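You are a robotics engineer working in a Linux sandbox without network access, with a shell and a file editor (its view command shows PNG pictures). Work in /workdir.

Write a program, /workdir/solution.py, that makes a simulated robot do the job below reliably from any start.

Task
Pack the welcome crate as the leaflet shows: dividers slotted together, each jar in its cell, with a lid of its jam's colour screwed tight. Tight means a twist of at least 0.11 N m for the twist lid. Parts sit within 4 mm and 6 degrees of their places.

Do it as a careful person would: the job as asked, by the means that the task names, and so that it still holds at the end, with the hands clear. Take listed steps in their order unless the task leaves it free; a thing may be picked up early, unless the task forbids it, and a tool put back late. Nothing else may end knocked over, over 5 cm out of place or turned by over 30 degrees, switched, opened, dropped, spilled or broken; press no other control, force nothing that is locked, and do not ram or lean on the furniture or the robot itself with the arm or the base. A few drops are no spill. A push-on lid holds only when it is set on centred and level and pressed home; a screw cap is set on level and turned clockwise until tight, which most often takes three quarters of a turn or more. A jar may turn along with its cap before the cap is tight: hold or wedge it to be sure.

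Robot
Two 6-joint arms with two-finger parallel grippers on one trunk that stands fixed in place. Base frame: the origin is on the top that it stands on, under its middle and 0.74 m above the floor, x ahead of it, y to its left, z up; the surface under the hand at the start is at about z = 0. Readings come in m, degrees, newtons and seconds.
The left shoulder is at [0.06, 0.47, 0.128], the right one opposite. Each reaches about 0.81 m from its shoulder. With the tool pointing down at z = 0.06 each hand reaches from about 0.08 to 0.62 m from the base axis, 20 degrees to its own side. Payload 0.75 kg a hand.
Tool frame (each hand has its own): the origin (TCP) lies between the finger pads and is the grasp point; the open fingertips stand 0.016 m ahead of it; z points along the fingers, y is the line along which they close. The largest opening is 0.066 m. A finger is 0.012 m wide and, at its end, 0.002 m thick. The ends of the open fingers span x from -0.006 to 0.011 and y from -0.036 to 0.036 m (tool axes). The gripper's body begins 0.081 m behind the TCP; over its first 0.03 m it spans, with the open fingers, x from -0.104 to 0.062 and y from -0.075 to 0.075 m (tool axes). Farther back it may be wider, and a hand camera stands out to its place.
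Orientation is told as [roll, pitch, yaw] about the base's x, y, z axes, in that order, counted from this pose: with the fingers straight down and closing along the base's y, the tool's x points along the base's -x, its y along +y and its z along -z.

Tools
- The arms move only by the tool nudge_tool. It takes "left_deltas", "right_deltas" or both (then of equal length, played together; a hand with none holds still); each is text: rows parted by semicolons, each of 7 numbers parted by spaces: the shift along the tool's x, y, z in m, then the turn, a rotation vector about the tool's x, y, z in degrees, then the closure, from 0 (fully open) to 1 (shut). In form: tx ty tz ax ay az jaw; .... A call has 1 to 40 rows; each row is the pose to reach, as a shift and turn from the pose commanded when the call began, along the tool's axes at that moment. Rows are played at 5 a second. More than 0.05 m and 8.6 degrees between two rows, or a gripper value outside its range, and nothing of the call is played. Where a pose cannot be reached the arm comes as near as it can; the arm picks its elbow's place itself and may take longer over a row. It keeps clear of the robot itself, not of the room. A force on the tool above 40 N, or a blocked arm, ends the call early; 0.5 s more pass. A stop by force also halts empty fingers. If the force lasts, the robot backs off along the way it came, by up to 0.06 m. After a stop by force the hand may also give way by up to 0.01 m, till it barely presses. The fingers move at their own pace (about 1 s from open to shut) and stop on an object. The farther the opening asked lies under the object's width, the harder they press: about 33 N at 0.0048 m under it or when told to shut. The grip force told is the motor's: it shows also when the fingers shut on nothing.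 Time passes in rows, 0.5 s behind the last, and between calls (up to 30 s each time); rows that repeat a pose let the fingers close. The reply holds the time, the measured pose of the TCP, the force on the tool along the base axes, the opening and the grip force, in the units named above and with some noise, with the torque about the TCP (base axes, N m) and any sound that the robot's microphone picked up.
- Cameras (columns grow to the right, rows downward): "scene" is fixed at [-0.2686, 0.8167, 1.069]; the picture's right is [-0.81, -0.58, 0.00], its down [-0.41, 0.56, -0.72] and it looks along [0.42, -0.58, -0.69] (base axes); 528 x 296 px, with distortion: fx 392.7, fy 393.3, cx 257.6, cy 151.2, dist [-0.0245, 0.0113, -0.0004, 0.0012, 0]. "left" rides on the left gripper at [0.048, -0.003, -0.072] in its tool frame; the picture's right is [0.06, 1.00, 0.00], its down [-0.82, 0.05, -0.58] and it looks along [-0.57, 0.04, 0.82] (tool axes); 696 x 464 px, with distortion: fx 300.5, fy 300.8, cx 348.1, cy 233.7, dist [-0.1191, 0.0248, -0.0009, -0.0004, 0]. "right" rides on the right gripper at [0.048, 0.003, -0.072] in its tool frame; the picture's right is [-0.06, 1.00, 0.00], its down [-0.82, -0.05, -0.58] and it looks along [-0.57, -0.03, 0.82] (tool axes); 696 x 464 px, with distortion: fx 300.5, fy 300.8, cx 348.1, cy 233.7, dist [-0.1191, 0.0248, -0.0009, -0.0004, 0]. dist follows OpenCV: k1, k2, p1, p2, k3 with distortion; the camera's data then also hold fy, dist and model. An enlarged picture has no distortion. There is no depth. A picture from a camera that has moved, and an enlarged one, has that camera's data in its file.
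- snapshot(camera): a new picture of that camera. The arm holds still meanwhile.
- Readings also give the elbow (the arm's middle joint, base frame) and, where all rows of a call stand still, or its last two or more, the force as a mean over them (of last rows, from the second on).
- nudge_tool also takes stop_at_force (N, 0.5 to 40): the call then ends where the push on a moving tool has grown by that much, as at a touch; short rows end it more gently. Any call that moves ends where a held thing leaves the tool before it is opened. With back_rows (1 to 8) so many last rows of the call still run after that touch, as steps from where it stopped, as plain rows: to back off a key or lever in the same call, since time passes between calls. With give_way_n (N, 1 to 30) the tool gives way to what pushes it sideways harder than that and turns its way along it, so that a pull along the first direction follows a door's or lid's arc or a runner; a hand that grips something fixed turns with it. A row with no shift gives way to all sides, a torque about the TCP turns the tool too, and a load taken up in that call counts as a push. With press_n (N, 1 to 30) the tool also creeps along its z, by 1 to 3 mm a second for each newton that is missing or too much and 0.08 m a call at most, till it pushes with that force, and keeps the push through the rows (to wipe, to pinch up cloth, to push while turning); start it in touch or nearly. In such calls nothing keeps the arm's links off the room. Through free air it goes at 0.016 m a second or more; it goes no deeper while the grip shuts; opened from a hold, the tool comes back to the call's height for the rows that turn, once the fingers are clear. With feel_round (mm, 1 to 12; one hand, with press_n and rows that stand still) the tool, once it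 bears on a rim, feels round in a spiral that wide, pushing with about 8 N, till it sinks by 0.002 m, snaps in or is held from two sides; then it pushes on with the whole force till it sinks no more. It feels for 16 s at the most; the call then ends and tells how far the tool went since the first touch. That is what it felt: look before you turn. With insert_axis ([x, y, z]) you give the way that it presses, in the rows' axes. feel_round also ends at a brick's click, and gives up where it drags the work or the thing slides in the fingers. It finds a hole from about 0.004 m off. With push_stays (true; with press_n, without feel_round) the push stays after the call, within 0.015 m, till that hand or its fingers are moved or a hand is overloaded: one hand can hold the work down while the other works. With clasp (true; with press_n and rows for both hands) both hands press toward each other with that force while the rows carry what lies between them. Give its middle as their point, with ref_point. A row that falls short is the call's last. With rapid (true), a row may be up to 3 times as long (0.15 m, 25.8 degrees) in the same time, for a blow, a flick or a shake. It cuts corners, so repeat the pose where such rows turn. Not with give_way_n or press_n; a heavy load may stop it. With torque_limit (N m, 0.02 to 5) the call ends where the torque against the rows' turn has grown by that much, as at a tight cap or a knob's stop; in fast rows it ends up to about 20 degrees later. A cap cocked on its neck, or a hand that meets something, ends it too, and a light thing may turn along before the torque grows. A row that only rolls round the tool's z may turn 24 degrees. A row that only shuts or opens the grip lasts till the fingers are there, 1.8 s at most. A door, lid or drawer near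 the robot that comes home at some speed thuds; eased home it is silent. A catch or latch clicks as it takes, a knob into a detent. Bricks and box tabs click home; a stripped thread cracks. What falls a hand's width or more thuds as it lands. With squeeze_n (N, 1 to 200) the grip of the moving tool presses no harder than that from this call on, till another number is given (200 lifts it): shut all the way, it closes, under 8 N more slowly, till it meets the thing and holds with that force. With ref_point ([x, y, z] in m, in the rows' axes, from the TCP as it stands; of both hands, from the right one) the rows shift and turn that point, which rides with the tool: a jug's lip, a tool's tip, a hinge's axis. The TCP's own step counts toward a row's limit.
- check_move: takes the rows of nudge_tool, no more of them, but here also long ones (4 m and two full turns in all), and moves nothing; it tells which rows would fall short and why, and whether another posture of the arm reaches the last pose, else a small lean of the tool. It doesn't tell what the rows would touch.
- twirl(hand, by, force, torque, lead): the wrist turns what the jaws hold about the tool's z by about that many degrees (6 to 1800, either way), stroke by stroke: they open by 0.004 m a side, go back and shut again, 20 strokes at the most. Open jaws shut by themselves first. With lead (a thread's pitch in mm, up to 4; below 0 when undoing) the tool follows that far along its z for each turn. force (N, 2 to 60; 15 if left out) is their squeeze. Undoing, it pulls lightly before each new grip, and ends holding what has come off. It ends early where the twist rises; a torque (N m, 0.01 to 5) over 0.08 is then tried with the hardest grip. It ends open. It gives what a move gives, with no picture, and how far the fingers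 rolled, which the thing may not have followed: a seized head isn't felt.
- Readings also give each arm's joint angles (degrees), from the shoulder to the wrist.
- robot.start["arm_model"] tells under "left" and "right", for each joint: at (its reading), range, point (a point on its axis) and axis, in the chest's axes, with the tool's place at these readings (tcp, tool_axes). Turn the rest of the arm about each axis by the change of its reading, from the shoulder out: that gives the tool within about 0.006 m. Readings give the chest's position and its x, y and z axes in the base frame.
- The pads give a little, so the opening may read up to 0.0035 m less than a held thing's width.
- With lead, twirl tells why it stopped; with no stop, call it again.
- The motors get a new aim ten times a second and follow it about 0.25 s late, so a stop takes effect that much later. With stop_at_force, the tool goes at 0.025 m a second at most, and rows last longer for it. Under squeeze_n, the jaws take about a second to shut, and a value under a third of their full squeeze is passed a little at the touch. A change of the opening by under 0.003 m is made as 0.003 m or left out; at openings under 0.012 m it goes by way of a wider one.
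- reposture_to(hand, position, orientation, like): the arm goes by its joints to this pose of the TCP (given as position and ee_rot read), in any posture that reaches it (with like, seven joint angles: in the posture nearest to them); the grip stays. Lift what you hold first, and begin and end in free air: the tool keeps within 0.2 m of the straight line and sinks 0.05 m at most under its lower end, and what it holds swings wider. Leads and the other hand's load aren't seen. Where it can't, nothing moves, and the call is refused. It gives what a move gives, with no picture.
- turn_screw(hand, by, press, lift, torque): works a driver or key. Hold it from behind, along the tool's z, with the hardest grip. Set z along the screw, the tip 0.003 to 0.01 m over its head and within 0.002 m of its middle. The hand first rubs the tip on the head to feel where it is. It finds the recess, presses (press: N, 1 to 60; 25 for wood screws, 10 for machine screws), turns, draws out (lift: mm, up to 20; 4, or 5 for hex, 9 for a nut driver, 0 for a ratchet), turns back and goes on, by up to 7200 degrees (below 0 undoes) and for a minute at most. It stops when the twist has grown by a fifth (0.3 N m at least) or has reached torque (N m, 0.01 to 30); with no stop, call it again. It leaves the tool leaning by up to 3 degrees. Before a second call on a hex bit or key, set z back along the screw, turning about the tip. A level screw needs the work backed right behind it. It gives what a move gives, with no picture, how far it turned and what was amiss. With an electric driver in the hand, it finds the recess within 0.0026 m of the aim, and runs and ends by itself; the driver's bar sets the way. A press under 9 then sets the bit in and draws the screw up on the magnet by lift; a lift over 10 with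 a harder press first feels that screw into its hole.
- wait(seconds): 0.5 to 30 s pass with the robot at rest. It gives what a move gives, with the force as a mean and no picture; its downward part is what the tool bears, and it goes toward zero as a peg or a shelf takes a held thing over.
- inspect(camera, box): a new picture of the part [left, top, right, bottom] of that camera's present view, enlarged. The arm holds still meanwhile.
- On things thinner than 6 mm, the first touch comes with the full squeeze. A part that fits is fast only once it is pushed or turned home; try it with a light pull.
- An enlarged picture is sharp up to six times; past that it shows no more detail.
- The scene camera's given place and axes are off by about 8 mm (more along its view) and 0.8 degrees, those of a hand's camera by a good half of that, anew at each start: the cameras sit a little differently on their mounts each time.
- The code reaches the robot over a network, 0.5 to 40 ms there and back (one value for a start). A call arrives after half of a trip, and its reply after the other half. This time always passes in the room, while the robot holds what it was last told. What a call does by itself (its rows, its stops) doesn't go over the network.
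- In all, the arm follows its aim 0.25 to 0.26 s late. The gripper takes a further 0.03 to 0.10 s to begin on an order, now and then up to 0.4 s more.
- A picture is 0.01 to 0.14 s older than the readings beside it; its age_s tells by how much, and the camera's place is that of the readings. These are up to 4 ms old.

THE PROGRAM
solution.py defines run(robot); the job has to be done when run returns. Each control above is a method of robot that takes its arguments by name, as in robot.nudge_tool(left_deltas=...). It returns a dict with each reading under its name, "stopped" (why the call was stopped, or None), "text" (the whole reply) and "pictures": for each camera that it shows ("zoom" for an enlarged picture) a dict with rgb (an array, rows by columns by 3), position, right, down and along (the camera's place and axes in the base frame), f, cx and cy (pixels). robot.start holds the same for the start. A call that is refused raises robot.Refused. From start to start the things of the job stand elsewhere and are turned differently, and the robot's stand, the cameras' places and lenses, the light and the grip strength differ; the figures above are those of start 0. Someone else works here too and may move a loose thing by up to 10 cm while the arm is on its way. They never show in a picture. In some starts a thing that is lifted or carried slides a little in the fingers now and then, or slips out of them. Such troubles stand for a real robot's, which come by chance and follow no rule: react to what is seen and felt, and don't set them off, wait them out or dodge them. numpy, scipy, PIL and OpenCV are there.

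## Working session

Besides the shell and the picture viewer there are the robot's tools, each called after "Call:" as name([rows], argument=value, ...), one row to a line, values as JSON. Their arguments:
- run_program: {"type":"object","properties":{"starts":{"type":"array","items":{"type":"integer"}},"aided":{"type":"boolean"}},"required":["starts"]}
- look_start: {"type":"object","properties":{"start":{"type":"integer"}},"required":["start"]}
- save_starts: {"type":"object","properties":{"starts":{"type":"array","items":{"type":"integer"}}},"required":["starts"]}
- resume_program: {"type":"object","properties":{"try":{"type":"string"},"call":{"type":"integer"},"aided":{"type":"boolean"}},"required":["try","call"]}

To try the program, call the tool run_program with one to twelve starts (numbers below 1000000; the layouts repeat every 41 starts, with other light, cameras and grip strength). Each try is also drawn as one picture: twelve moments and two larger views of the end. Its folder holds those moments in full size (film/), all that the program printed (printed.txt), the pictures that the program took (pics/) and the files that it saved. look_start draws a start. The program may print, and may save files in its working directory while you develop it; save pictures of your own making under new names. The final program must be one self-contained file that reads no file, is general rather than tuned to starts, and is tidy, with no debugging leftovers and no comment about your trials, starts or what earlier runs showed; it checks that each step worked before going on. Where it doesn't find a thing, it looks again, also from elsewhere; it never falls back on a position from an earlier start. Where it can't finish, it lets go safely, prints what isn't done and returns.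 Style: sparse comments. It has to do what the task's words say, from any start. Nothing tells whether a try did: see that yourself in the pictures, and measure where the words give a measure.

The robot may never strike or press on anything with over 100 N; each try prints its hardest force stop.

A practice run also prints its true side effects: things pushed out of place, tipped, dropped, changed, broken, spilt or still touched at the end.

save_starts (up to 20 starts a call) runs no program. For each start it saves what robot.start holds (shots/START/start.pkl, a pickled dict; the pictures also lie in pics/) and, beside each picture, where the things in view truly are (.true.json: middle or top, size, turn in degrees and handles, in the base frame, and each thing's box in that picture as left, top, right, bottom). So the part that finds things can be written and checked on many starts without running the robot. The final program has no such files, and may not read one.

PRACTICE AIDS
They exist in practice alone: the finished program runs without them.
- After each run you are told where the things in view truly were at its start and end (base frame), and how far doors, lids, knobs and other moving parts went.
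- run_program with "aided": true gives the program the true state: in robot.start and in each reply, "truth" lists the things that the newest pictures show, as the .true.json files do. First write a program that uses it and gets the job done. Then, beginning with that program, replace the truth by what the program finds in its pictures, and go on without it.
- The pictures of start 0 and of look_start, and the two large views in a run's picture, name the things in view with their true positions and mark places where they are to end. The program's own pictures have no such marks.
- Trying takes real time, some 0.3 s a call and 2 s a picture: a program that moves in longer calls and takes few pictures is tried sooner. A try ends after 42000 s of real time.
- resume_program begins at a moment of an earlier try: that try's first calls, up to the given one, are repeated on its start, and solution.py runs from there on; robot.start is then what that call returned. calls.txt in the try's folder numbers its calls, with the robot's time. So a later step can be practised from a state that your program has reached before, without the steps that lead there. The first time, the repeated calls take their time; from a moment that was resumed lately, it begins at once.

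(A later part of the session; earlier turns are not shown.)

```bash
cd /workdir && cat src/30_shapes* src/40_finding* src/50_world*
```

```text
# ---------------------------------------------------------------- shapes

CRATE_HALF, CRATE_HEIGHT, WALL, FLOOR = np.array([98, 67]) * MM, 46 * MM, 8 * MM, 6 * MM
PITCH = 62 * MM
LONG, SHORT, THICK, DIVIDER_HEIGHT = 179 * MM, 117 * MM, 6 * MM, 38 * MM
RACK_PITCH, RACK_FLOOR, RACK_TOP = 40 * MM, 8 * MM, 19 * MM
JAR_RADIUS, JAR_HEIGHT, NECK = 26 * MM, 66 * MM, 21 * MM
MOUTH, JAM = np.array([18.75, 65.7]) * MM, np.array([19.8, 54]) * MM
LID_RADIUS, LID_HEIGHT = 24.5 * MM, 12 * MM


def ring(radius, z, count=48):
    """Points on a level circle, with the directions along it."""
    a = np.arange(count) * 2 * np.pi / count
    c, s, zero = np.cos(a), np.sin(a), np.zeros(count)
    return np.c_[radius * c, radius * s, zero + z], np.c_[-s, c, zero]


def segment(a, b, step):
    a, b = np.asarray(a, float), np.asarray(b, float)
    count = max(int(norm(b - a) / step), 4)
    t = (np.arange(count)[:, None] + 1) / (count + 1)
    return a + (b - a) * t, np.tile(unit(b - a), (count, 1))


def joined(parts):
    return [np.concatenate(arrays) for arrays in zip(*parts)]


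def box_edges(low, high, step):
    c = corners(low, high)
    return joined(segment(c[i], c[i | bit], step) for i in range(8) for bit in (1, 2, 4) if not i & bit)


def silhouette(points, along, hull, eye):
    """The edge points that bound a convex body as seen from eye, with their outward directions."""
    normal = unit(np.cross(along, points - eye))
    side = normal @ (hull - eye).T
    low, high = side.min(1), side.max(1)
    keep = np.minimum(-low, high) < 0.03 * MM
    return points[keep], along[keep], (normal * np.sign(-low - high)[:, None])[keep]


def cylinder_outline(eye, radius, bottom, top):
    grazing = np.arctan2(eye[1], eye[0]) + np.arccos(min(radius / norm(eye[:2]), 1)) * np.array([1, -1])
    sides = [segment(rz(a) @ [radius, 0, bottom], rz(a) @ [radius, 0, top], 2 * MM) for a in grazing]
    ends = [ring(radius, z, 64) for z in (bottom, top)]
    return silhouette(*joined(sides + ends), joined(ends)[0], eye)


def through_box(eye, points, low, high):
    """Where the lines from eye (at 0) to the points (at 1) enter a box; inf where they miss it."""
    d = points - eye + 1e-12
    a, b = (low - eye) / d, (high - eye) / d
    enter, leave = np.minimum(a, b).max(-1), np.maximum(a, b).min(-1)
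    return np.where(enter < leave, enter, np.inf)


def level_with(eye, points, z):
    return eye + (points - eye) * ((z - eye[2]) / (points[:, 2] - eye[2]))[:, None]


class Shape:
    """How a kind of thing looks.

    Its outline has `colour` (or `filling`) inward and `ground` outward of it (mm); `edge` names the
    contrast across it. It is searched for on the plane z = `level`, in steps of `grain`, and has to
    score `least`; the share `agreement` of its outline has to lie on edges of the picture. It looks
    the same again after a turn by `period`, or any turn if that is 0.
    """
    filling, agreement = None, 0.65

    def sharp_outline(self, eye):
        return self.outline(eye)

    def confirmed(self, view, T):
        return True


class Lid(Shape):
    kind, ground, level, size, grain, period = "lid", "table", 8 * MM, 45 * MM, 1 * MM, 0
    inward, outward, least = (2, 5, 10, 16), (3, 5, 7), 0.7
    low, high = np.array([[-20, -20, 0], [20, 20, 12]]) * MM

    def __init__(self, colour):
        self.colour = self.edge = colour
        self.edges = joined(ring(r * MM, z * MM) for r, z in ((24.55, 0.3), (24.3, 11.2), (23.4, 12)))

    def outline(self, eye):
        return silhouette(*self.edges, self.edges[0], eye)


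class Jar(Shape):
    """An open jar, known by the patch of jam inside its bright rim."""
    kind, ground, level, size, grain, period = "jar", "glass", 62 * MM, 35 * MM, 1 * MM, 0
    inward, outward, least, edge = (1.5, 4, 8), (1, 2), 0.4, "rim"
    low, high = np.array([[-22, -22, 0], [22, 22, 66]]) * MM

    def __init__(self, colour):
        self.colour = colour

    def arc(self, eye, circle, within):
        points, along = ring(*circle, 64)
        keep = norm(level_with(eye, points, within[1])[:, :2]) < within[0]
        return points[keep], along[keep], np.cross(along, EZ)[keep]

    def outline(self, eye):
        return joined([self.arc(eye, MOUTH, JAM), self.arc(eye, JAM, MOUTH)])

    def sharp_outline(self, eye):
        """Seen steeply, the jam's far edge blurs into the glass of the neck."""
        slanting = norm(eye[:2]) > 0.6 * (eye[2] - JAR_HEIGHT)
        return self.outline(eye) if slanting else self.arc(eye, MOUTH, JAM + [1 * MM, 0])

    def confirmed(self, view, T):
        jam, rim, beyond = (apply(T, ring(r * MM, z * MM)[0]) for r, z in ((8, 59), (19.9, 66), (27, 66)))
        shown = view.shows(rim) & view.shows(beyond)
        jam, rim, beyond = (view.contrast("rim", view.pixels(p))[shown] for p in (jam, rim, beyond))
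        return shown.sum() > 12 and np.median(jam - rim) > 35 and np.median(beyond - rim) > 10


class TippedJar(Shape):
    """A jar on its side with the mouth toward +x, known by its jam and the bare neck."""
    kind, ground, level, size, grain, period = "tipped jar", "table", 26 * MM, 60 * MM, 1.5 * MM, 2 * np.pi
    inward, outward, least, filling, agreement = (1.5, 4), (2.5, 5), 0.6, "not table", 0.5
    low, high = np.array([[-33, -26, 0], [33, 26, 52]]) * MM
    upright = pose((-JAR_HEIGHT / 2, 0, JAR_RADIUS), ry(np.pi / 2))

    def __init__(self, colour):
        self.colour = self.edge = colour

    def outline(self, eye):
        eye = apply(inverse(self.upright), eye)
        body, neck = np.array([[23.8, 4.5, 47], [21.3, 55, 65.5]]) * MM
        parts = []
        for own, other in ((body, neck), (neck, body)):
            points, along, out = cylinder_outline(eye, *own)
            rays = np.array([level_with(eye, points + out * 2 * MM, z) for z in np.linspace(*other[1:], 12)])
            free = norm(rays[..., :2]).min(0) > other[0]
            keep = free & (np.abs(points[:, 2] - 51 * MM) > 4.5 * MM)
            parts.append([v[keep] @ self.upright[:3, :3].T for v in (points, along, out)])
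        points, along, out = joined(parts)
        return points + self.upright[:3, 3], along, out

    def confirmed(self, view, T):
        def look(name, radius, heights):
            points = apply(T @ self.upright, np.concatenate([ring(radius, z * MM)[0] for z in heights]))
            points = points[(points[:, 2] > JAR_RADIUS + radius / 2) & view.shows(points)]
            return view.likeness(name, view.pixels(points)).mean() if len(points) > 12 else 0
        return look("glass", NECK, (62, 65)) > 0.5 and look(self.colour, JAR_RADIUS, (6, 42)) > 0.4


class Crate(Shape):
    """The crate, with the places in it that have their divider, jar and lid."""
    kind, ground, level, size, grain, period = "crate", "not wood", 30 * MM, 170 * MM, 3 * MM, np.pi
    inward, outward, colour, edge = (4, 9, 18), (5, 10, 15), "wood", "wood"
    low, high = np.r_[-CRATE_HALF, 0], np.r_[CRATE_HALF, CRATE_HEIGHT]

    def __init__(self):
        self.edges = box_edges(self.low, self.high, 4 * MM)
        self.dividers, self.jars, self.lids = [], [], []

    @property
    def least(self):
        return 0.45 - 0.01 * len(self.jars + self.lids)

    def outline(self, eye):
        return silhouette(*self.edges, corners(self.low, self.high), eye)


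class Divider(Shape):
    kind, colour, edge, period = "divider", "brown", "brown", np.pi

    def __init__(self, length):
        self.length = length
        self.low = np.array([-length / 2, -THICK / 2, 0])
        self.high = np.array([length / 2, THICK / 2, DIVIDER_HEIGHT])

    def outline(self, eye):
        return silhouette(*box_edges(self.low, self.high, 1.2 * MM), corners(self.low, self.high), eye)


class DividerTop(Divider):
    """A divider in the crate, of which only the top face stands out."""
    edge = "ruddy"

    def outline(self, eye):
        points, along = segment(self.high * [-0.85, 0, 1], self.high * [0.85, 0, 1], 2 * MM)
        return joined((points + side * 2.8 * MM, along, np.tile(side, (len(points), 1))) for side in (EY, -EY))


class Rack(Shape):
    """The stand with the dividers that are still in it; the long one is at +y."""
    kind, ground, level, size, grain, period = "rack", "not brown", 40 * MM, 150 * MM, 2 * MM, 2 * np.pi
    inward, outward, least, colour, edge = (2, 4), (4, 7), 0.5, "brown", "brown"
    low, high = np.array([[-60, -45, 0], [60, 45, 46]]) * MM

    def __init__(self, holds):
        self.holds = holds

    def boxes(self):
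        return [(np.array([-length / 2, slot * RACK_PITCH - THICK / 2, RACK_TOP]),
                 np.array([length / 2, slot * RACK_PITCH + THICK / 2, RACK_FLOOR + DIVIDER_HEIGHT]))
                for slot, length in self.holds.items()]

    def outline(self, eye):
        points, along, out = joined(silhouette(*box_edges(*box, 3 * MM), corners(*box), eye)
                                    for box in self.boxes())
        keep = points[:, 2] > RACK_TOP + 2 * MM
        for box in self.boxes():
            keep &= np.isinf(through_box(eye, points + out * 2 * MM, *box))
        return points[keep], along[keep], out[keep]


class Fingers(Shape):
    """The ends of the open fingers, in the tool frame."""
    kind, edge, period = "fingers", "dark", 2 * np.pi

    def outline(self, eye):
        parts = []
        for finger in finger_sections(OPEN):
            tip, above = finger[:2]
            for a, b in ((tip[0], tip[2]), (tip[3], above[3]), (tip[0], above[0])):
                points, along = segment(a, b, 1 * MM)
                normal = unit(np.cross(along, points - eye))
                parts.append((points, along, normal * np.sign(normal @ (a - finger[:2].mean((0, 1))))[:, None]))
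        return joined(parts)


# ---------------------------------------------------------------- finding things

STANDING = np.array([10 * MM, 10 * MM, 6 * MM, 2 * DEG, 2 * DEG, 6 * DEG])
NEARBY = np.array([8 * MM, 8 * MM, 1 * MM, 0.2 * DEG, 0.2 * DEG, 4 * DEG])
SIGHTING_FLOOR = np.array([.25 * MM] * 3 + [.12 * DEG] * 3 + [0.4])
PIXEL_NOISE = 0.7


class Sighting:
    """A shape fitted to the edges of one picture, starting from a guess with some spread."""

    def __init__(self, view, shape, guess, spread, reach, start=None, clear=None):
        self.shape, self.arm, self.q = shape, view.arm, view.q
        self.pose = guess if start is None else start
        self.seen, self.agrees, self.doubt = 0.0, 0.0, spread
        scale = view.focal[0] / norm(guess[:3, 3] - view.eye)
        reach = max(reach * scale, 3)
        mask = view.open if clear is None else view.open & clear
        for reach in [*np.geomspace(reach, 2.5, int(np.log2(reach)) + 1), 2.5]:
            if not self.find_edges(view, reach, mask):
                self.agrees = 0.0
                return
            for _ in range(3):
                J, miss = self.misses(view)
                weight = 1 / (1 + (miss / max(0.6, reach / 4)) ** 2) / PIXEL_NOISE ** 2
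                pull = difference(self.pose, guess) / spread ** 2
                normal = J.T @ (J * weight[:, None]) + np.diag(spread ** -2.0)
                self.pose = nudged(self.pose, -np.linalg.solve(normal, J.T @ (weight * miss) + pull))
        J, miss = self.misses(view)
        self.agrees = np.sum(np.abs(miss) < max(1.0, 0.5 * MM * scale)) / self.tried
        self.doubt = np.sqrt(np.diag(np.linalg.inv(normal)))
        self.relative = inverse(view.camera) @ self.pose
        R = np.linalg.qr(np.c_[J, np.ones(len(J)), miss] * np.sqrt(weight)[:, None], "r")[:7]
        noise = np.linalg.cholesky(np.eye(7) + R[:, :7] * SIGHTING_FLOOR ** 2 @ R[:, :7].T)
        R = np.linalg.solve(noise, R)
        self.gain, self.rest = R[:, :6], R[:, 7]

    def find_edges(self, view, reach, mask):
        points, along, out = self.shape.sharp_outline(apply(inverse(self.pose), view.eye))
        if len(points) < 10:
            return False
        at, ahead, outside = (view.pixels(apply(self.pose, points + d * 1e-4)) for d in (0, along, out))
        tangent = unit(ahead - at)
        normal = tangent[:, ::-1] * [-1, 1]
        normal *= np.sign((normal * (outside - at)).sum(1))[:, None]
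        steps = np.arange(-reach - 1, reach + 1.01, 0.5)
        lines = at[:, None] + normal[:, None] * steps[:, None]
        visible = view.at(mask, lines) > 0
        profile = sum(view.contrast(self.shape.edge, lines + tangent[:, None] * d) for d in (-1.2, 0, 1.2)) / 3
        fall = (profile[:, :-4] - profile[:, 4:]) * (visible[:, :-4] & visible[:, 4:])
        steps = steps[2:-2]
        best = np.clip((fall * (1 - 0.4 * (steps / reach) ** 2)).argmax(1), 1, len(steps) - 2)
        rows = np.arange(len(at))
        a, b, c = (fall[rows, best + k] for k in (-1, 0, 1))
        offset = steps[best] + 0.25 * np.clip((c - a) / np.maximum(2 * b - a - c, 1e-6), -2, 2)
        shown = visible[rows, best] & visible[rows, best + 4] & visible[:, len(steps) // 2 + 2]
        self.tried, self.seen = shown.sum(), shown.mean()
        if self.tried < 10:
            return False
        good = shown & (b > max(4, 0.25 * np.median(b[shown])))
        self.points, self.normal = points[good], normal[good]
        self.edges = (at + normal * offset[:, None])[good]
        return good.sum() >= 10

    def misses(self, view):
        """How far the outline lies outside the edges found, and how that follows the pose."""
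        points = apply(self.pose, self.points)
        at = view.pixels(points + np.r_[[np.zeros(3)], np.eye(3) * 1e-5][:, None])
        miss = ((at - self.edges) * self.normal).sum(-1)
        slope = (miss[1:] - miss[0]).T / 1e-5
        return np.c_[slope, np.cross(points - self.pose[:3, 3], slope)], miss[0]

    def covers(self, view, point):
        eye, point = apply(inverse(self.pose), [view.eye, point])
        return np.isfinite(through_box(eye, point, self.shape.low, self.shape.high))


def match(view, shape, centre, radius, yaws):
    """The best place of a standing shape near centre, by the colours on both sides of its outline."""
    inner, outer = int(shape.size / shape.grain), int((shape.size + radius) / shape.grain)
    y, x = np.mgrid[-outer:outer + 1, -outer:outer + 1] * shape.grain
    pixels = view.pixels(np.stack([x + centre[0], y + centre[1], 0 * x + shape.level], -1))
    shown = view.at(view.open, pixels) > 0
    maps = [np.where(shown, view.likeness(name, pixels), 0.3).astype(np.float32)
            for name in (shape.filling or shape.colour, shape.ground)]
    best = 0.0, flat(*centre[:2])
    for yaw in yaws:
        eye = apply(inverse(flat(*centre[:2], yaw)), view.eye)
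        points, _, out = shape.outline(eye)
        if len(points) < 10:
            continue
        on, off = (level_with(eye, p, shape.level) @ rz(yaw).T for p in (points, points + out * MM))
        score = 1
        for image, depths in zip(maps, (-np.array(shape.inward), np.array(shape.outward))):
            spots = (on + (off - on) * depths[:, None, None]).reshape(-1, 3) / shape.grain
            spots = np.clip(np.round(spots).astype(int) + inner, 0, 2 * inner)
            kernel = np.zeros((2 * inner + 1,) * 2, np.float32)
            np.add.at(kernel, (spots[:, 1], spots[:, 0]), 1 / len(spots))
            score = score * cv2.matchTemplate(image, kernel, cv2.TM_CCORR)
        _, top, _, spot = cv2.minMaxLoc(score)
        if top > best[0]:
            best = top, flat(*(centre[:2] + (np.array(spot) - outer + inner) * shape.grain), yaw)
    return best


def in_range(view, point, farthest=0.52, steepest=58 * DEG):
    d = view.eye - point
    return (norm(d) < farthest) & (d[..., 2] > norm(d) * np.cos(steepest))


def round_patches(view, shape):
    """The middles of patches that have a round thing's colour and about its size."""
    depth = cv2.distanceTransform((view.likeness(shape.colour) > 0.5) * view.open, cv2.DIST_L2, 5)
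    rows, columns = np.nonzero((depth > 4) & (depth >= cv2.dilate(depth, np.ones((15, 15)))))
    found = []
    if len(rows):
        for point, radius in zip(view.on_plane(np.c_[columns, rows], shape.level), depth[rows, columns]):
            radius *= (point - view.eye) @ view.camera[:3, 2] / view.focal[0]
            if 6 * MM < radius < 36 * MM and in_range(view, point) and all(norm(point - p) > 12 * MM for p in found):
                found.append(point)
    return found


def large_patches(view, shape):
    mask = cv2.morphologyEx((view.likeness(shape.colour) > 0.5) * view.open, cv2.MORPH_CLOSE, np.ones((21, 21)))
    _, _, stats, middles = cv2.connectedComponentsWithStats(mask)
    found = []
    for area, point in zip(stats[1:, 4], view.on_plane(middles, shape.level)[1:]):
        area = area * ((point - view.eye) @ view.camera[:3, 2] / view.focal[0]) ** 2
        if area > (shape.size / 5) ** 2 and in_range(view, point, 0.58, 62 * DEG):
            found.append(point)
    return found


def on_table(view, T, radius):
    around = apply(flat(*T[:2, 3]), ring(radius, 0)[0])
    shown = view.shows(around)
    return shown.sum() > 8 and view.likeness("table", view.pixels(around))[shown].mean() > 0.3


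def sight(view, shape, known=()):
    """Every thing of this shape that the picture shows on the table, besides the known sightings."""
    found = []
    for point in large_patches(view, shape) if shape.period else round_patches(view, shape):
        if any(s.covers(view, point) for s in known):
            continue
        if shape.period:
            score, T = match(view, shape, point, 0.075, np.arange(0, shape.period, 7.5 * DEG))
            if score > 0.3:
                score, T = match(view, shape, T[:2, 3], 0.02, yaw_of(T) + np.arange(-6, 7, 2) * DEG)
        else:
            score, T = match(view, shape, point, 0.012, [0])
        if score < shape.least or not on_table(view, T, shape.size * 0.9 if shape.period else 0.045):
            continue
        sighting = Sighting(view, shape, T, STANDING, 3 * shape.grain)
        sighting.score = score
        if sighting.agrees > shape.agreement and sighting.seen > 0.5 and shape.confirmed(view, sighting.pose):
            found.append(sighting)
    found.sort(key=lambda s: -s.score * s.agrees)
    return [s for k, s in enumerate(found) if all(apart(s.pose, t.pose) > 0.04 for t in found[:k])]


def sight_all(view, shapes):
    found = []
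    for shape in shapes:
        found += sight(view, shape, found)
    return found


# ---------------------------------------------------------------- the table's things

class Thing:
    """Something that stands on the table, with the sightings of it at this place."""

    def __init__(self, shape, T):
        self.shape, self.pose, self.sightings = shape, flat(*T[:2, 3], yaw_of(T)), []
        self.kind, self.colour = shape.kind, shape.colour
        self.anchor, self.missed = None, 0

    @property
    def place(self):
        return self.pose[:3, 3]

    def like(self, T):
        """A sighted pose, set level and turned to this thing's side of its symmetry."""
        return flat(*T[:2, 3], yaw_of(self.pose) - self.miss(T)[5])

    def miss(self, T):
        """The twist from a sighted pose to this thing's, as far as its symmetry lets one tell."""
        extra = yaw_of(T) - yaw_of(self.pose)
        extra -= wrap(extra, self.shape.period) if self.shape.period else 0
        return difference(self.pose @ flat(0, 0, extra), T)


class World:
    """Keeps the things' places and the arms' calibrations in agreement with all sightings."""

    def __init__(self, arms):
        self.arms, self.things, self.former, self.fingers = arms, [], [], []
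        self.slopes = {}

    def of(self, kind, colour=None):
        return [t for t in self.things if t.kind == kind and colour in (None, t.colour)]

    def add(self, sighting, gate):
        near = [t for t in self.of(sighting.shape.kind, sighting.shape.colour)
                if norm(t.miss(sighting.pose) * [1, 1, 0, 0, 0, 0.1]) < gate]
        if not near:
            before = [t for t in self.former if t.shape is sighting.shape and t.shape.period]
            near = [Thing(sighting.shape, before[-1].like(sighting.pose) if before else sighting.pose)]
            self.things += near
        thing = min(near, key=lambda t: apart(t.pose, sighting.pose))
        thing.sightings.append(sighting)
        return thing

    def drop_doubles(self):
        """There is one crate and one rack: keep the ones that were seen best."""
        for kind in ("crate", "rack"):
            for thing in sorted(self.of(kind), key=lambda t: -sum(s.agrees ** 4 for s in t.sightings))[1:]:
                self.things.remove(thing)

    def retire(self, thing):
        """The thing has left its place; what was seen of it still calibrates the arms."""
        self.things.remove(thing)
        self.former.append(thing)

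    def move(self, thing, T):
        self.former.append(copy(thing))
        thing.pose, thing.anchor, thing.sightings = T, T, []

    def adjust(self, rounds=2):
        things = [t for t in self.things + self.former if t.sightings]
        size = len(CALIBRATION_SPREAD)
        block = {arm: np.arange(size) + k * size for k, arm in enumerate(self.arms)}
        slopes = self.slopes
        for number in range(rounds):
            prior = np.r_[np.tile(CALIBRATION_SPREAD, len(self.arms)), np.ones(3 * len(things))] ** -2.0
            normal = np.diag(prior)
            pull = prior * np.r_[np.concatenate([a.calibration for a in self.arms]), np.zeros(3 * len(things))]
            softness = 4.0 * 3 ** (rounds - 1 - number)

            def include(sighting, miss, J, columns):
                rest = sighting.gain @ miss + sighting.rest
                sighting.error = norm(rest)
                weight = 1 / (1 + rest @ rest / softness ** 2)
                J = sighting.gain @ J
                normal[np.ix_(columns, columns)] += weight * J.T @ J
                pull[columns] += weight * J.T @ rest

            def carried(slope, lever):
                return -np.r_[slope[:3] + np.cross(slope[3:].T, lever).T, slope[3:]]

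            cameras = {}
            for k, thing in enumerate(things):
                own = len(self.arms) * size + 3 * k + np.arange(3)
                if thing.anchor is not None:
                    weight = NEARBY[[0, 1, 5]] ** -2
                    normal[own, own] += weight
                    pull[own] += weight * thing.miss(thing.anchor)[[0, 1, 5]]
                for s in thing.sightings:
                    key = s.arm, s.q.tobytes()
                    if key not in cameras:
                        cameras[key] = s.arm.camera_at(s.q)
                    if key not in slopes:
                        slopes[key] = s.arm.camera_slope(s.q)
                    T = cameras[key] @ s.relative
                    J = np.c_[carried(slopes[key], T[:3, 3] - cameras[key][:3, 3]),
                              np.eye(6)[:, [0, 1, 5]] * [1, 1, thing.shape.period > 0]]
                    include(s, thing.miss(T), J, np.r_[block[s.arm], own])
            for s in self.fingers:
                camera = s.arm.camera_on_hand()
                T = camera @ s.relative
                include(s, difference(np.eye(4), T), carried(np.eye(6), T[:3, 3] - camera[:3, 3]),
                        block[s.arm][MOUNT])
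            step = -np.linalg.solve(normal, pull)
            for arm in self.arms:
                arm.calibration = arm.calibration + step[block[arm]]
            for thing, (x, y, yaw) in zip(things, step[len(self.arms) * size:].reshape(-1, 3)):
                thing.pose = nudged(thing.pose, np.array([x, y, 0, 0, 0, yaw]))

    def see_fingers(self, arm, views):
        """Place the camera on the hand by the fingers, which stay dark in all pictures."""
        view = View(dict(views[0].picture, rgb=np.max([v.rgb for v in views], 0)))
        view.arm, view.q, view.camera = arm, None, arm.camera_on_hand()
        spread = np.array([5 * MM] * 3 + [0.5 * DEG] * 3)
        tries = [Sighting(view, Fingers(), np.eye(4), spread, 5 * MM, start=pose(np.array([x, y, 0]) * MM))
                 for x, y in product((-6, 0, 6), repeat=2)]
        best = max(tries, key=lambda s: s.agrees)
        if best.agrees > 0.7:
            self.fingers.append(best)
        return best.agrees > 0.7
```

```bash
cd /workdir && cat src/55_room* src/60_worker*
```

```text
# ---------------------------------------------------------------- free space

CELL = 5 * MM
GRID = np.stack([*np.mgrid[-0.2:0.95:CELL, -0.8:0.8:CELL], np.zeros((230, 320))], -1)
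LEAFLET_HALF, LEAFLET_HEIGHT, LEAFLET_SLOPE = np.array([0.097, 0.21]), 0.265, 26 * DEG
WELL_SEEN = 0.48, 50 * DEG
POLE_RADIUS, PLATE_RADIUS, BASE_RADIUS = 0.05, 0.1, 0.06


def hand_points(opening):
    """Points that cover the fingers, the camera and the body, in the tool frame."""
    sections = finger_sections(opening)
    sections = np.concatenate([sections, (sections[:, 1:] + sections[:, :-1]) / 2], 1)
    middles = (sections[:, :, :2] + sections[:, :, 2:]) / 2
    blocks = (((26, -24, -95), (70, 24, -58)), ((-104, -32, -135), (62, 32, -83)),
              ((-30, -75, -125), (30, 75, -81)), ((-45, -45, -230), (45, 45, -135)))
    return np.concatenate([sections.reshape(-1, 3), middles.reshape(-1, 3)] + [
        np.r_[corners(low, high), box_edges(low, high, 25)[0]] * MM for low, high in blocks])


def outside(excess):
    """Signed distance from how far a point lies beyond each pair of faces."""
    return norm(np.maximum(excess, 0)) + np.minimum(excess.max(-1), 0)


def from_cylinder(points, centre, radius, height):
    return outside(np.stack([norm(points[..., :2] - centre[:2]) - radius, points[..., 2] - height], -1))


def from_block(points, T, half, height):
    return outside(np.abs(apply(inverse(T), points)) - np.r_[half, height])


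def from_thing(points, thing):
    if thing.kind == "crate":
        gaps = [from_cylinder(points, apply(thing.pose, (*cell, 0)), JAR_RADIUS, FLOOR + JAR_HEIGHT + 4 * MM)
                for cell in thing.shape.jars]
        return np.min(gaps + [from_block(points, thing.pose, CRATE_HALF, CRATE_HEIGHT)], 0)
    if thing.kind == "rack":
        gaps = [from_block(points, thing.pose @ flat(0, slot * RACK_PITCH), (length / 2, THICK / 2), CRATE_HEIGHT)
                for slot, length in thing.shape.holds.items()]
        return np.min(gaps + [from_block(points, thing.pose, (0.042, 0.057), RACK_TOP)], 0)
    if thing.kind == "tipped jar":
        return from_block(points, thing.pose, thing.shape.high[:2], thing.shape.high[2])
    if thing.kind == "jar":
        return np.minimum(from_cylinder(points, thing.place, JAR_RADIUS, 0.052),
                          from_cylinder(points, thing.place, LID_RADIUS, JAR_HEIGHT + 3 * MM))
    return from_cylinder(points, thing.place, LID_RADIUS, LID_HEIGHT)


def quarter_seen_from(view, spots):
    return (view.eye[0] > spots[..., 0]) + 2 * (view.eye[1] > spots[..., 1])


class Room:
    """Where the table is bare, and how near points come to what stands on it."""

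    def __init__(self, world):
        self.world, self.leaflet = world, None
        self.bare, self.coloured = np.zeros((2, *GRID.shape[:2]), np.float32)
        self.unseen = np.ones((*GRID.shape[:2], 4))

    def take_in(self, view):
        """Jam may glare from one side, so a look counts most for the quarter that it came from."""
        pixels, above = view.pixels(GRID), view.pixels(GRID + EZ * 0.015)
        shown = (view.at(view.clear, pixels) > 0) & in_range(view, GRID, 0.75, 68 * DEG)
        self.bare = np.maximum(self.bare, view.likeness("table", pixels) * shown)
        self.coloured = np.max([self.coloured] + [view.likeness(jam, above) * shown for jam in JAMS], 0)
        shown &= in_range(view, GRID, *WELL_SEEN)
        self.unseen[shown] *= 0.6 - 0.4 * np.eye(4)[quarter_seen_from(view, GRID[shown])]

    def forget(self, place, radius, urgency):
        near = norm(GRID[..., :2] - place[:2]) < radius
        self.bare[near], self.coloured[near], self.unseen[near] = 0, 0, urgency

    def vacate(self, place, radius=0.04):
        self.bare[norm(GRID[..., :2] - place[:2]) < radius] = 1

    def worth_a_look(self):
        """For each spot in reach and each quarter, how much reason there is to search it from there."""
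        stretch = np.min([norm(GRID - arm.shoulder * [1, 1, 0]) for arm in self.world.arms], 0)
        free = (stretch < 0.77) & (GRID[..., 0] > 0) & (self.gaps(GRID + EZ * 5 * MM) > 0.012)
        promise = cv2.blur(1 - self.bare, (5, 5)) ** 2 * (0.03 + cv2.blur(self.coloured, (5, 5)))
        return self.unseen * (free * promise)[..., None]

    def find_leaflet(self):
        """The leaflet stands ahead and faces the robot; its foot is a wide notch in the bare table."""
        ahead = (GRID[..., 0] > 0.35) & (np.abs(GRID[..., 1]) < 0.5)
        x, y = np.mgrid[-52:53, -52:53] * CELL
        best = 0.0
        for yaw in np.arange(-30, 31, 1.5) * DEG:
            local = np.stack([x, y], -1) @ rz(yaw)[:2, :2]
            depth = (np.abs(local) - LEAFLET_HALF).max(-1)
            front = (local[..., 0] < 0.02) * 1.0
            inner, outer = (front * (depth * side > 0) * (depth * side < 0.02) for side in (-1, 1))
            score = ahead * (cv2.filter2D(1 - self.bare, -1, inner / inner.sum(), borderType=cv2.BORDER_CONSTANT)
                             * cv2.filter2D(self.bare, -1, outer / outer.sum(), borderType=cv2.BORDER_CONSTANT))
            if score.max() > best:
                best, T = score.max(), flat(*GRID.reshape(-1, 3)[score.argmax(), :2], yaw)
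        self.leaflet_score = best  #D
        self.leaflet = T if best > 0.55 else None

    def from_robot(self, points):
        gaps = [from_cylinder(points, np.zeros(2), POLE_RADIUS, 1.0)]
        for arm in self.world.arms:
            gaps += [from_cylinder(points, arm.shoulder, PLATE_RADIUS, 0.02),
                     from_cylinder(points, arm.shoulder, BASE_RADIUS, 0.17)]
        return np.min(gaps, 0)

    def from_leaflet(self, points):
        if self.leaflet is None:
            return 0.54 + points[..., 2] / 2 - points[..., 0]
        x, y, z = np.moveaxis(apply(inverse(self.leaflet), points), -1, 0)
        face = z * np.sin(LEAFLET_SLOPE) - (x + LEAFLET_HALF[0]) * np.cos(LEAFLET_SLOPE)
        wedge = outside(np.stack([face, np.abs(y) - LEAFLET_HALF[1], z - LEAFLET_HEIGHT], -1))
        return np.minimum(wedge, LEAFLET_HALF[0] + 0.03 - x) - 8 * MM

    def gaps(self, points, ignore=()):
        """Each point's distance from everything but the table, true up to a hand's breadth."""
        low, high = (pick(points.reshape(-1, 3), 0)[:2] for pick in (np.min, np.max))
        near = [t for t in self.world.things if t not in ignore
                and norm(np.clip(t.place[:2], low, high) - t.place[:2]) < t.shape.size + 0.08]
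        return np.min([self.from_robot(points), self.from_leaflet(points)]
                      + [from_thing(points, t) for t in near], 0)


# ---------------------------------------------------------------- moving and looking

TRAVEL_HEIGHT, OVERVIEW_HEIGHT = 0.175, 0.2
# Postures of the right arm, mirrored for the left: heading, reach, roll, lean, height.
PARK = (10, .28, 0, 0, .26)
SURVEY = ((10, .25, -110, 0, .28), (20, .33, -45, 12, .3), (45, .36, 0, 8, .3), (60, .36, 35, 0, .26),
          (45, .38, 80, 0, .3), (45, .3, 150, 0, .3))
SEARCH = list(product(range(-45, 91, 15), (.24, .36, .48), range(-150, 151, 50), (0, 18), (.25,)))


def posture(arm, heading, reach, roll, lean, height):
    place = arm.shoulder * [1, 1, 0] + rz(arm.side * heading * DEG) @ [reach, 0, height]
    return pose(place, hand_down(arm.side * (heading + roll) * DEG, lean * DEG))


def shows_gone(view, thing):
    spots = apply(thing.pose, ring(0.012, thing.shape.level, 12)[0])
    return view.shows(spots, view.clear).all() and view.likeness("table", view.pixels(spots)).min() > 0.8


class Worker:
    """Moves one hand at a time over the table and keeps track of what its camera sees."""

    def __init__(self, robot):
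        self.link = Link(robot)
        self.arms = [Arm(self.link, name) for name in ("left", "right")]
        self.world = World(self.arms)
        self.room = Room(self.world)
        self.contents, self.stock = Crate(), Rack({1: LONG, 0: SHORT, -1: SHORT})
        self.parked = set()
        self.sample_view = {arm: View(robot.start["pictures"][arm.name], arm) for arm in self.arms}

    @property
    def crate(self):
        return self.only("crate")

    def only(self, kind):
        if not self.world.of(kind):
            raise Trouble(f"the {kind} is not in sight")
        return self.world.of(kind)[0]

    def shapes(self):
        shapes = [self.contents] + [kind(jam) for kind in (Jar, Lid) for jam in JAMS]
        return shapes + [self.stock] * bool(self.stock.holds)

    def gap(self, poses, points, ignore=()):
        return self.room.gaps(np.concatenate([apply(T, points) for T in poses]), ignore).min()

    def route(self, arm, goal):
        """A way to goal: up, across clear of everything, and down."""
        start = arm.hand
        if apart(start, goal) < 0.012 and norm(difference(goal, start)[3:]) < 8 * DEG:
            return line(start, goal)
        up, down = (arm.rising(T, TRAVEL_HEIGHT - T[2, 3]) for T in (start, goal))
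        first, last = up[-1], down[-1]
        points = np.r_[hand_points(arm.width), arm.carried]

        def inner(T):
            place = arm.shoulder * [1, 1, 0] + rz(arm.heading(T[:3, 3])) @ [0.3, 0, 0.22]
            return pose(place, T[:3, :3] if arm.held_width else hand_down(yaw_and_swing(T[:3, :3])[0]))

        needed = min(0.025, self.gap([first, last], points) - 2 * MM)
        for stops in ([first, last], [first, inner(first), last], [first, inner(last), last],
                      [first, inner(first), inner(last), last]):
            across = [arm.within_reach(T) for a, b in zip(stops, stops[1:]) for T in arm.arc(a, b)]
            if min(map(arm.margin, across)) > -DEG and self.gap(across, points) > needed:
                break
        return up + across + down[-2::-1] + [goal]

    def swing(self, arm):
        """The lean that the hand has to keep for its load to stay upright."""
        return turn(yaw_and_swing(arm.hand[:3, :3])[1]) if arm.held_width else np.eye(3)

    def free_arms(self):
        return [arm for arm in self.arms if not arm.held_width]

    def make_way_for(self, arm):
        for other in self.arms:
            if other is not arm:
                self.park(other)

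    def travel(self, arm, goal):
        self.make_way_for(arm)
        self.parked.discard(arm)
        self.go(arm, goal)

    def go(self, arm, goal):
        for _ in range(3):
            if arm.adrift:
                arm.follow(arm.rising(arm.hand, 0.16 - arm.hand[2, 3]))
                arm.resync()
            if arm.follow(self.route(arm, goal)) and norm(difference(goal, arm.hand)[:3]) < 0.012:
                return
            arm.adrift = True
        raise Trouble(f"the {arm.name} arm could not get to {np.round(goal[:3, 3], 2)}")

    def park(self, arm):
        if arm not in self.parked:
            T = posture(arm, *PARK)
            self.go(arm, pose(T[:3, 3], rz(yaw_of(T @ pose(R=DOWN))) @ self.swing(arm) @ DOWN))
            arm.resync()
            self.parked.add(arm)

    def picture(self, arm):
        """A picture taken with the arm at rest."""
        for _ in range(4):
            before = arm.hand
            self.link.call("wait", seconds=0.5)
            if norm(difference(arm.hand, before) * [1, 1, 1, .2, .2, .2]) < 0.5 * MM:
                break
        return View(self.link.call("snapshot", camera=arm.name)["pictures"][arm.name], arm)

    def survey(self):
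        views = []
        for arm in self.arms:
            arm.resync()
            self.park(arm)
        for arm in self.arms:
            for entry in SURVEY:
                self.travel(arm, posture(arm, *entry))
                views.append(self.picture(arm))
            if not self.world.see_fingers(arm, views[-len(SURVEY):]):
                print(f"The {arm.name} camera shows its fingers badly.")
        self.world.adjust()
        for gate, rounds in ((0.065, 5), (0.025, 4)):
            self.world.things, self.world.slopes = [], {}
            for view in views:
                view.refresh()
                for sighting in sight_all(view, self.shapes()):
                    self.world.add(sighting, gate)
            self.world.adjust(rounds)
        self.world.drop_doubles()
        for view in views:
            view.refresh()
            self.room.take_in(view)
        self.room.find_leaflet()
        note("leaflet", self.room.leaflet_score, self.room.leaflet is not None and self.room.leaflet[:2, 3], [a.calibration[TILT] / DEG for a in self.arms])  #D

    def search(self, missing):
        """Look where the table is least known, until nothing is missing."""
        for number in range(24):
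            if not missing():
                return
            if number == 12:
                self.room.forget(np.zeros(2), np.inf, 1)
            worth = cv2.blur(self.room.worth_a_look(), (3, 3))[::3, ::3]
            wanted = worth.max(-1) > worth.max() / 1000
            spots, worth = GRID[::3, ::3][wanted] + EZ * 0.02, worth[wanted]
            options = []
            for arm, entry in product(self.free_arms(), SEARCH) if len(spots) else ():
                T = posture(arm, *entry)
                if arm.margin(T) > 3 * DEG:
                    view = self.sample_view[arm].moved_to(T)
                    shown = view.shows(spots) & in_range(view, spots, *WELL_SEEN)
                    options.append((worth[shown, quarter_seen_from(view, spots[shown])].sum(), arm, T))
            for _, arm, T in sorted(options, key=lambda option: -option[0]):
                if self.gap([T], hand_points(OPEN)) > 0.04:
                    arm.jaw = 0.0
                    self.travel(arm, T)
                    self.notice(self.picture(arm), missing())
                    note("search", arm.name, T[:3, 3], _)  #D
                    break

    def notice(self, view, missing):
        """Take in the things that the picture shows, and forget those that are gone."""
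        self.room.take_in(view)
        shapes = [shape for shape in self.shapes() if not shape.period or shape.kind in missing]
        shapes += [TippedJar(jam) for jam in JAMS if f"{jam} jar" in missing]
        for sighting in sight_all(view, shapes):
            middle = apply(sighting.pose, EZ * sighting.shape.level)
            others = self.world.of("crate") + self.world.of("jar") * isinstance(sighting.shape, TippedJar)
            if (view.shows([middle], view.clear)[0] and self.room.from_leaflet(middle * [1, 1, 0]) > -0.01
                    and all(from_thing(middle * [1, 1, 0], other) > 0 for other in others)):
                self.world.add(sighting, 0.015)
        for thing in self.world.of("jar") + self.world.of("lid"):
            if in_range(view, thing.place, *WELL_SEEN) and shows_gone(view, thing):
                self.lose(thing)
        self.world.drop_doubles()
        self.world.adjust(1)

    def lose(self, thing):
        note("LOST", thing.kind, thing.colour, thing.place)  #D
        self.world.retire(thing)
        self.room.forget(thing.place, 0.15, 30)

    def unhidden(self, view, thing):
        """The part of the picture in which nothing known stands before the thing."""
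        mask = view.clear.copy()
        jars = [t.pose for t in self.world.of("jar") if t is not thing]
        if thing.kind == "crate":
            jars += [thing.pose @ flat(*cell, 0, FLOOR) for cell in self.contents.jars]
        for T in jars if thing.shape.period else ():
            outline = apply(T, np.r_[ring(0.029, 0.04, 16)[0], ring(0.029, 0.07, 16)[0]])
            if ((outline - view.eye) @ view.camera[:3, 2]).min() > 0.02:
                view.fill(mask, outline, 0)
        return mask

    def measure(self, view, thing, guess=None):
        """Where the picture shows a known thing, or None."""
        guess = thing.pose if guess is None else guess
        clear = self.unhidden(view, thing)
        sighting = Sighting(view, thing.shape, guess, NEARBY, 9 * MM, clear=clear)
        if sighting.agrees < thing.shape.agreement:
            note("poor fit", thing.kind, sighting.agrees, sighting.seen)  #D
            others = [t for t in self.world.of(thing.kind) if t is not thing]
            found = [s.pose for s in sight(view, thing.shape) if apart(s.pose, guess) < 0.14
                     and all(apart(s.pose, t.pose) > 0.02 for t in others)]
            if not found:
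                return None
            guess = thing.like(min(found, key=lambda T: apart(T, guess)))
            sighting = Sighting(view, thing.shape, guess, NEARBY, 4 * MM, clear=clear)
            if sighting.agrees < thing.shape.agreement:
                return None
        miss = thing.miss(sighting.pose)
        note("measure", thing.kind, "%.2f %.2f" % (sighting.agrees, sighting.seen), miss[:3] * 1e3, miss[5] / DEG, "doubt", sighting.doubt[[0, 1, 5]] * [1e3, 1e3, 57])  #D
        if norm(miss[:2]) > 5 * MM or abs(miss[5]) > 2 * DEG:
            self.world.move(thing, thing.like(sighting.pose))
        thing.sightings.append(sighting)
        self.world.adjust(1)
        view.refresh()
        return thing.like(view.camera @ sighting.relative)

    def overview_poses(self, arm, thing):
        """Poses that put a whole end or side of the thing at the top of the picture, best first."""
        options = []
        for quarter in range(4):
            yaw = yaw_of(thing.pose) + quarter * np.pi / 2
            R = rz(yaw) @ self.swing(arm) @ DOWN
            edge = thing.place - rz(yaw)[:, 0] * thing.shape.high[quarter % 2] + EZ * thing.shape.level
            spot = edge - R @ [0.042, 0, 0]
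            wanted = pose(spot + R[:, 2] * (OVERVIEW_HEIGHT - spot[2]) / R[2, 2], R)
            T = arm.within_reach(wanted)
            if arm.margin(T) > 0 and self.gap([T], np.r_[hand_points(arm.width), arm.carried]) > 0.02:
                options.append((apart(T, wanted) * 25 + abs(arm.joints_for(T)[5]) / 2 - quarter % 2, T))
        return [T for _, T in sorted(options, key=lambda option: option[0])]

    def overview(self, arm, thing, choice=0):
        """Look at the whole thing from above: the picture and where it shows the thing."""
        for _ in range(2):
            before, poses = thing.pose, self.overview_poses(arm, thing)
            for T in (poses[choice:] + poses[:choice])[:3]:
                self.travel(arm, T)
                view = self.picture(arm)
                found = self.measure(view, thing)
                if found is not None:
                    break
            else:
                self.lose(thing)
                raise Trouble(f"the {thing.kind} is no longer where it was")
            if apart(found, before) < 0.03:
                break
        return view, found
```

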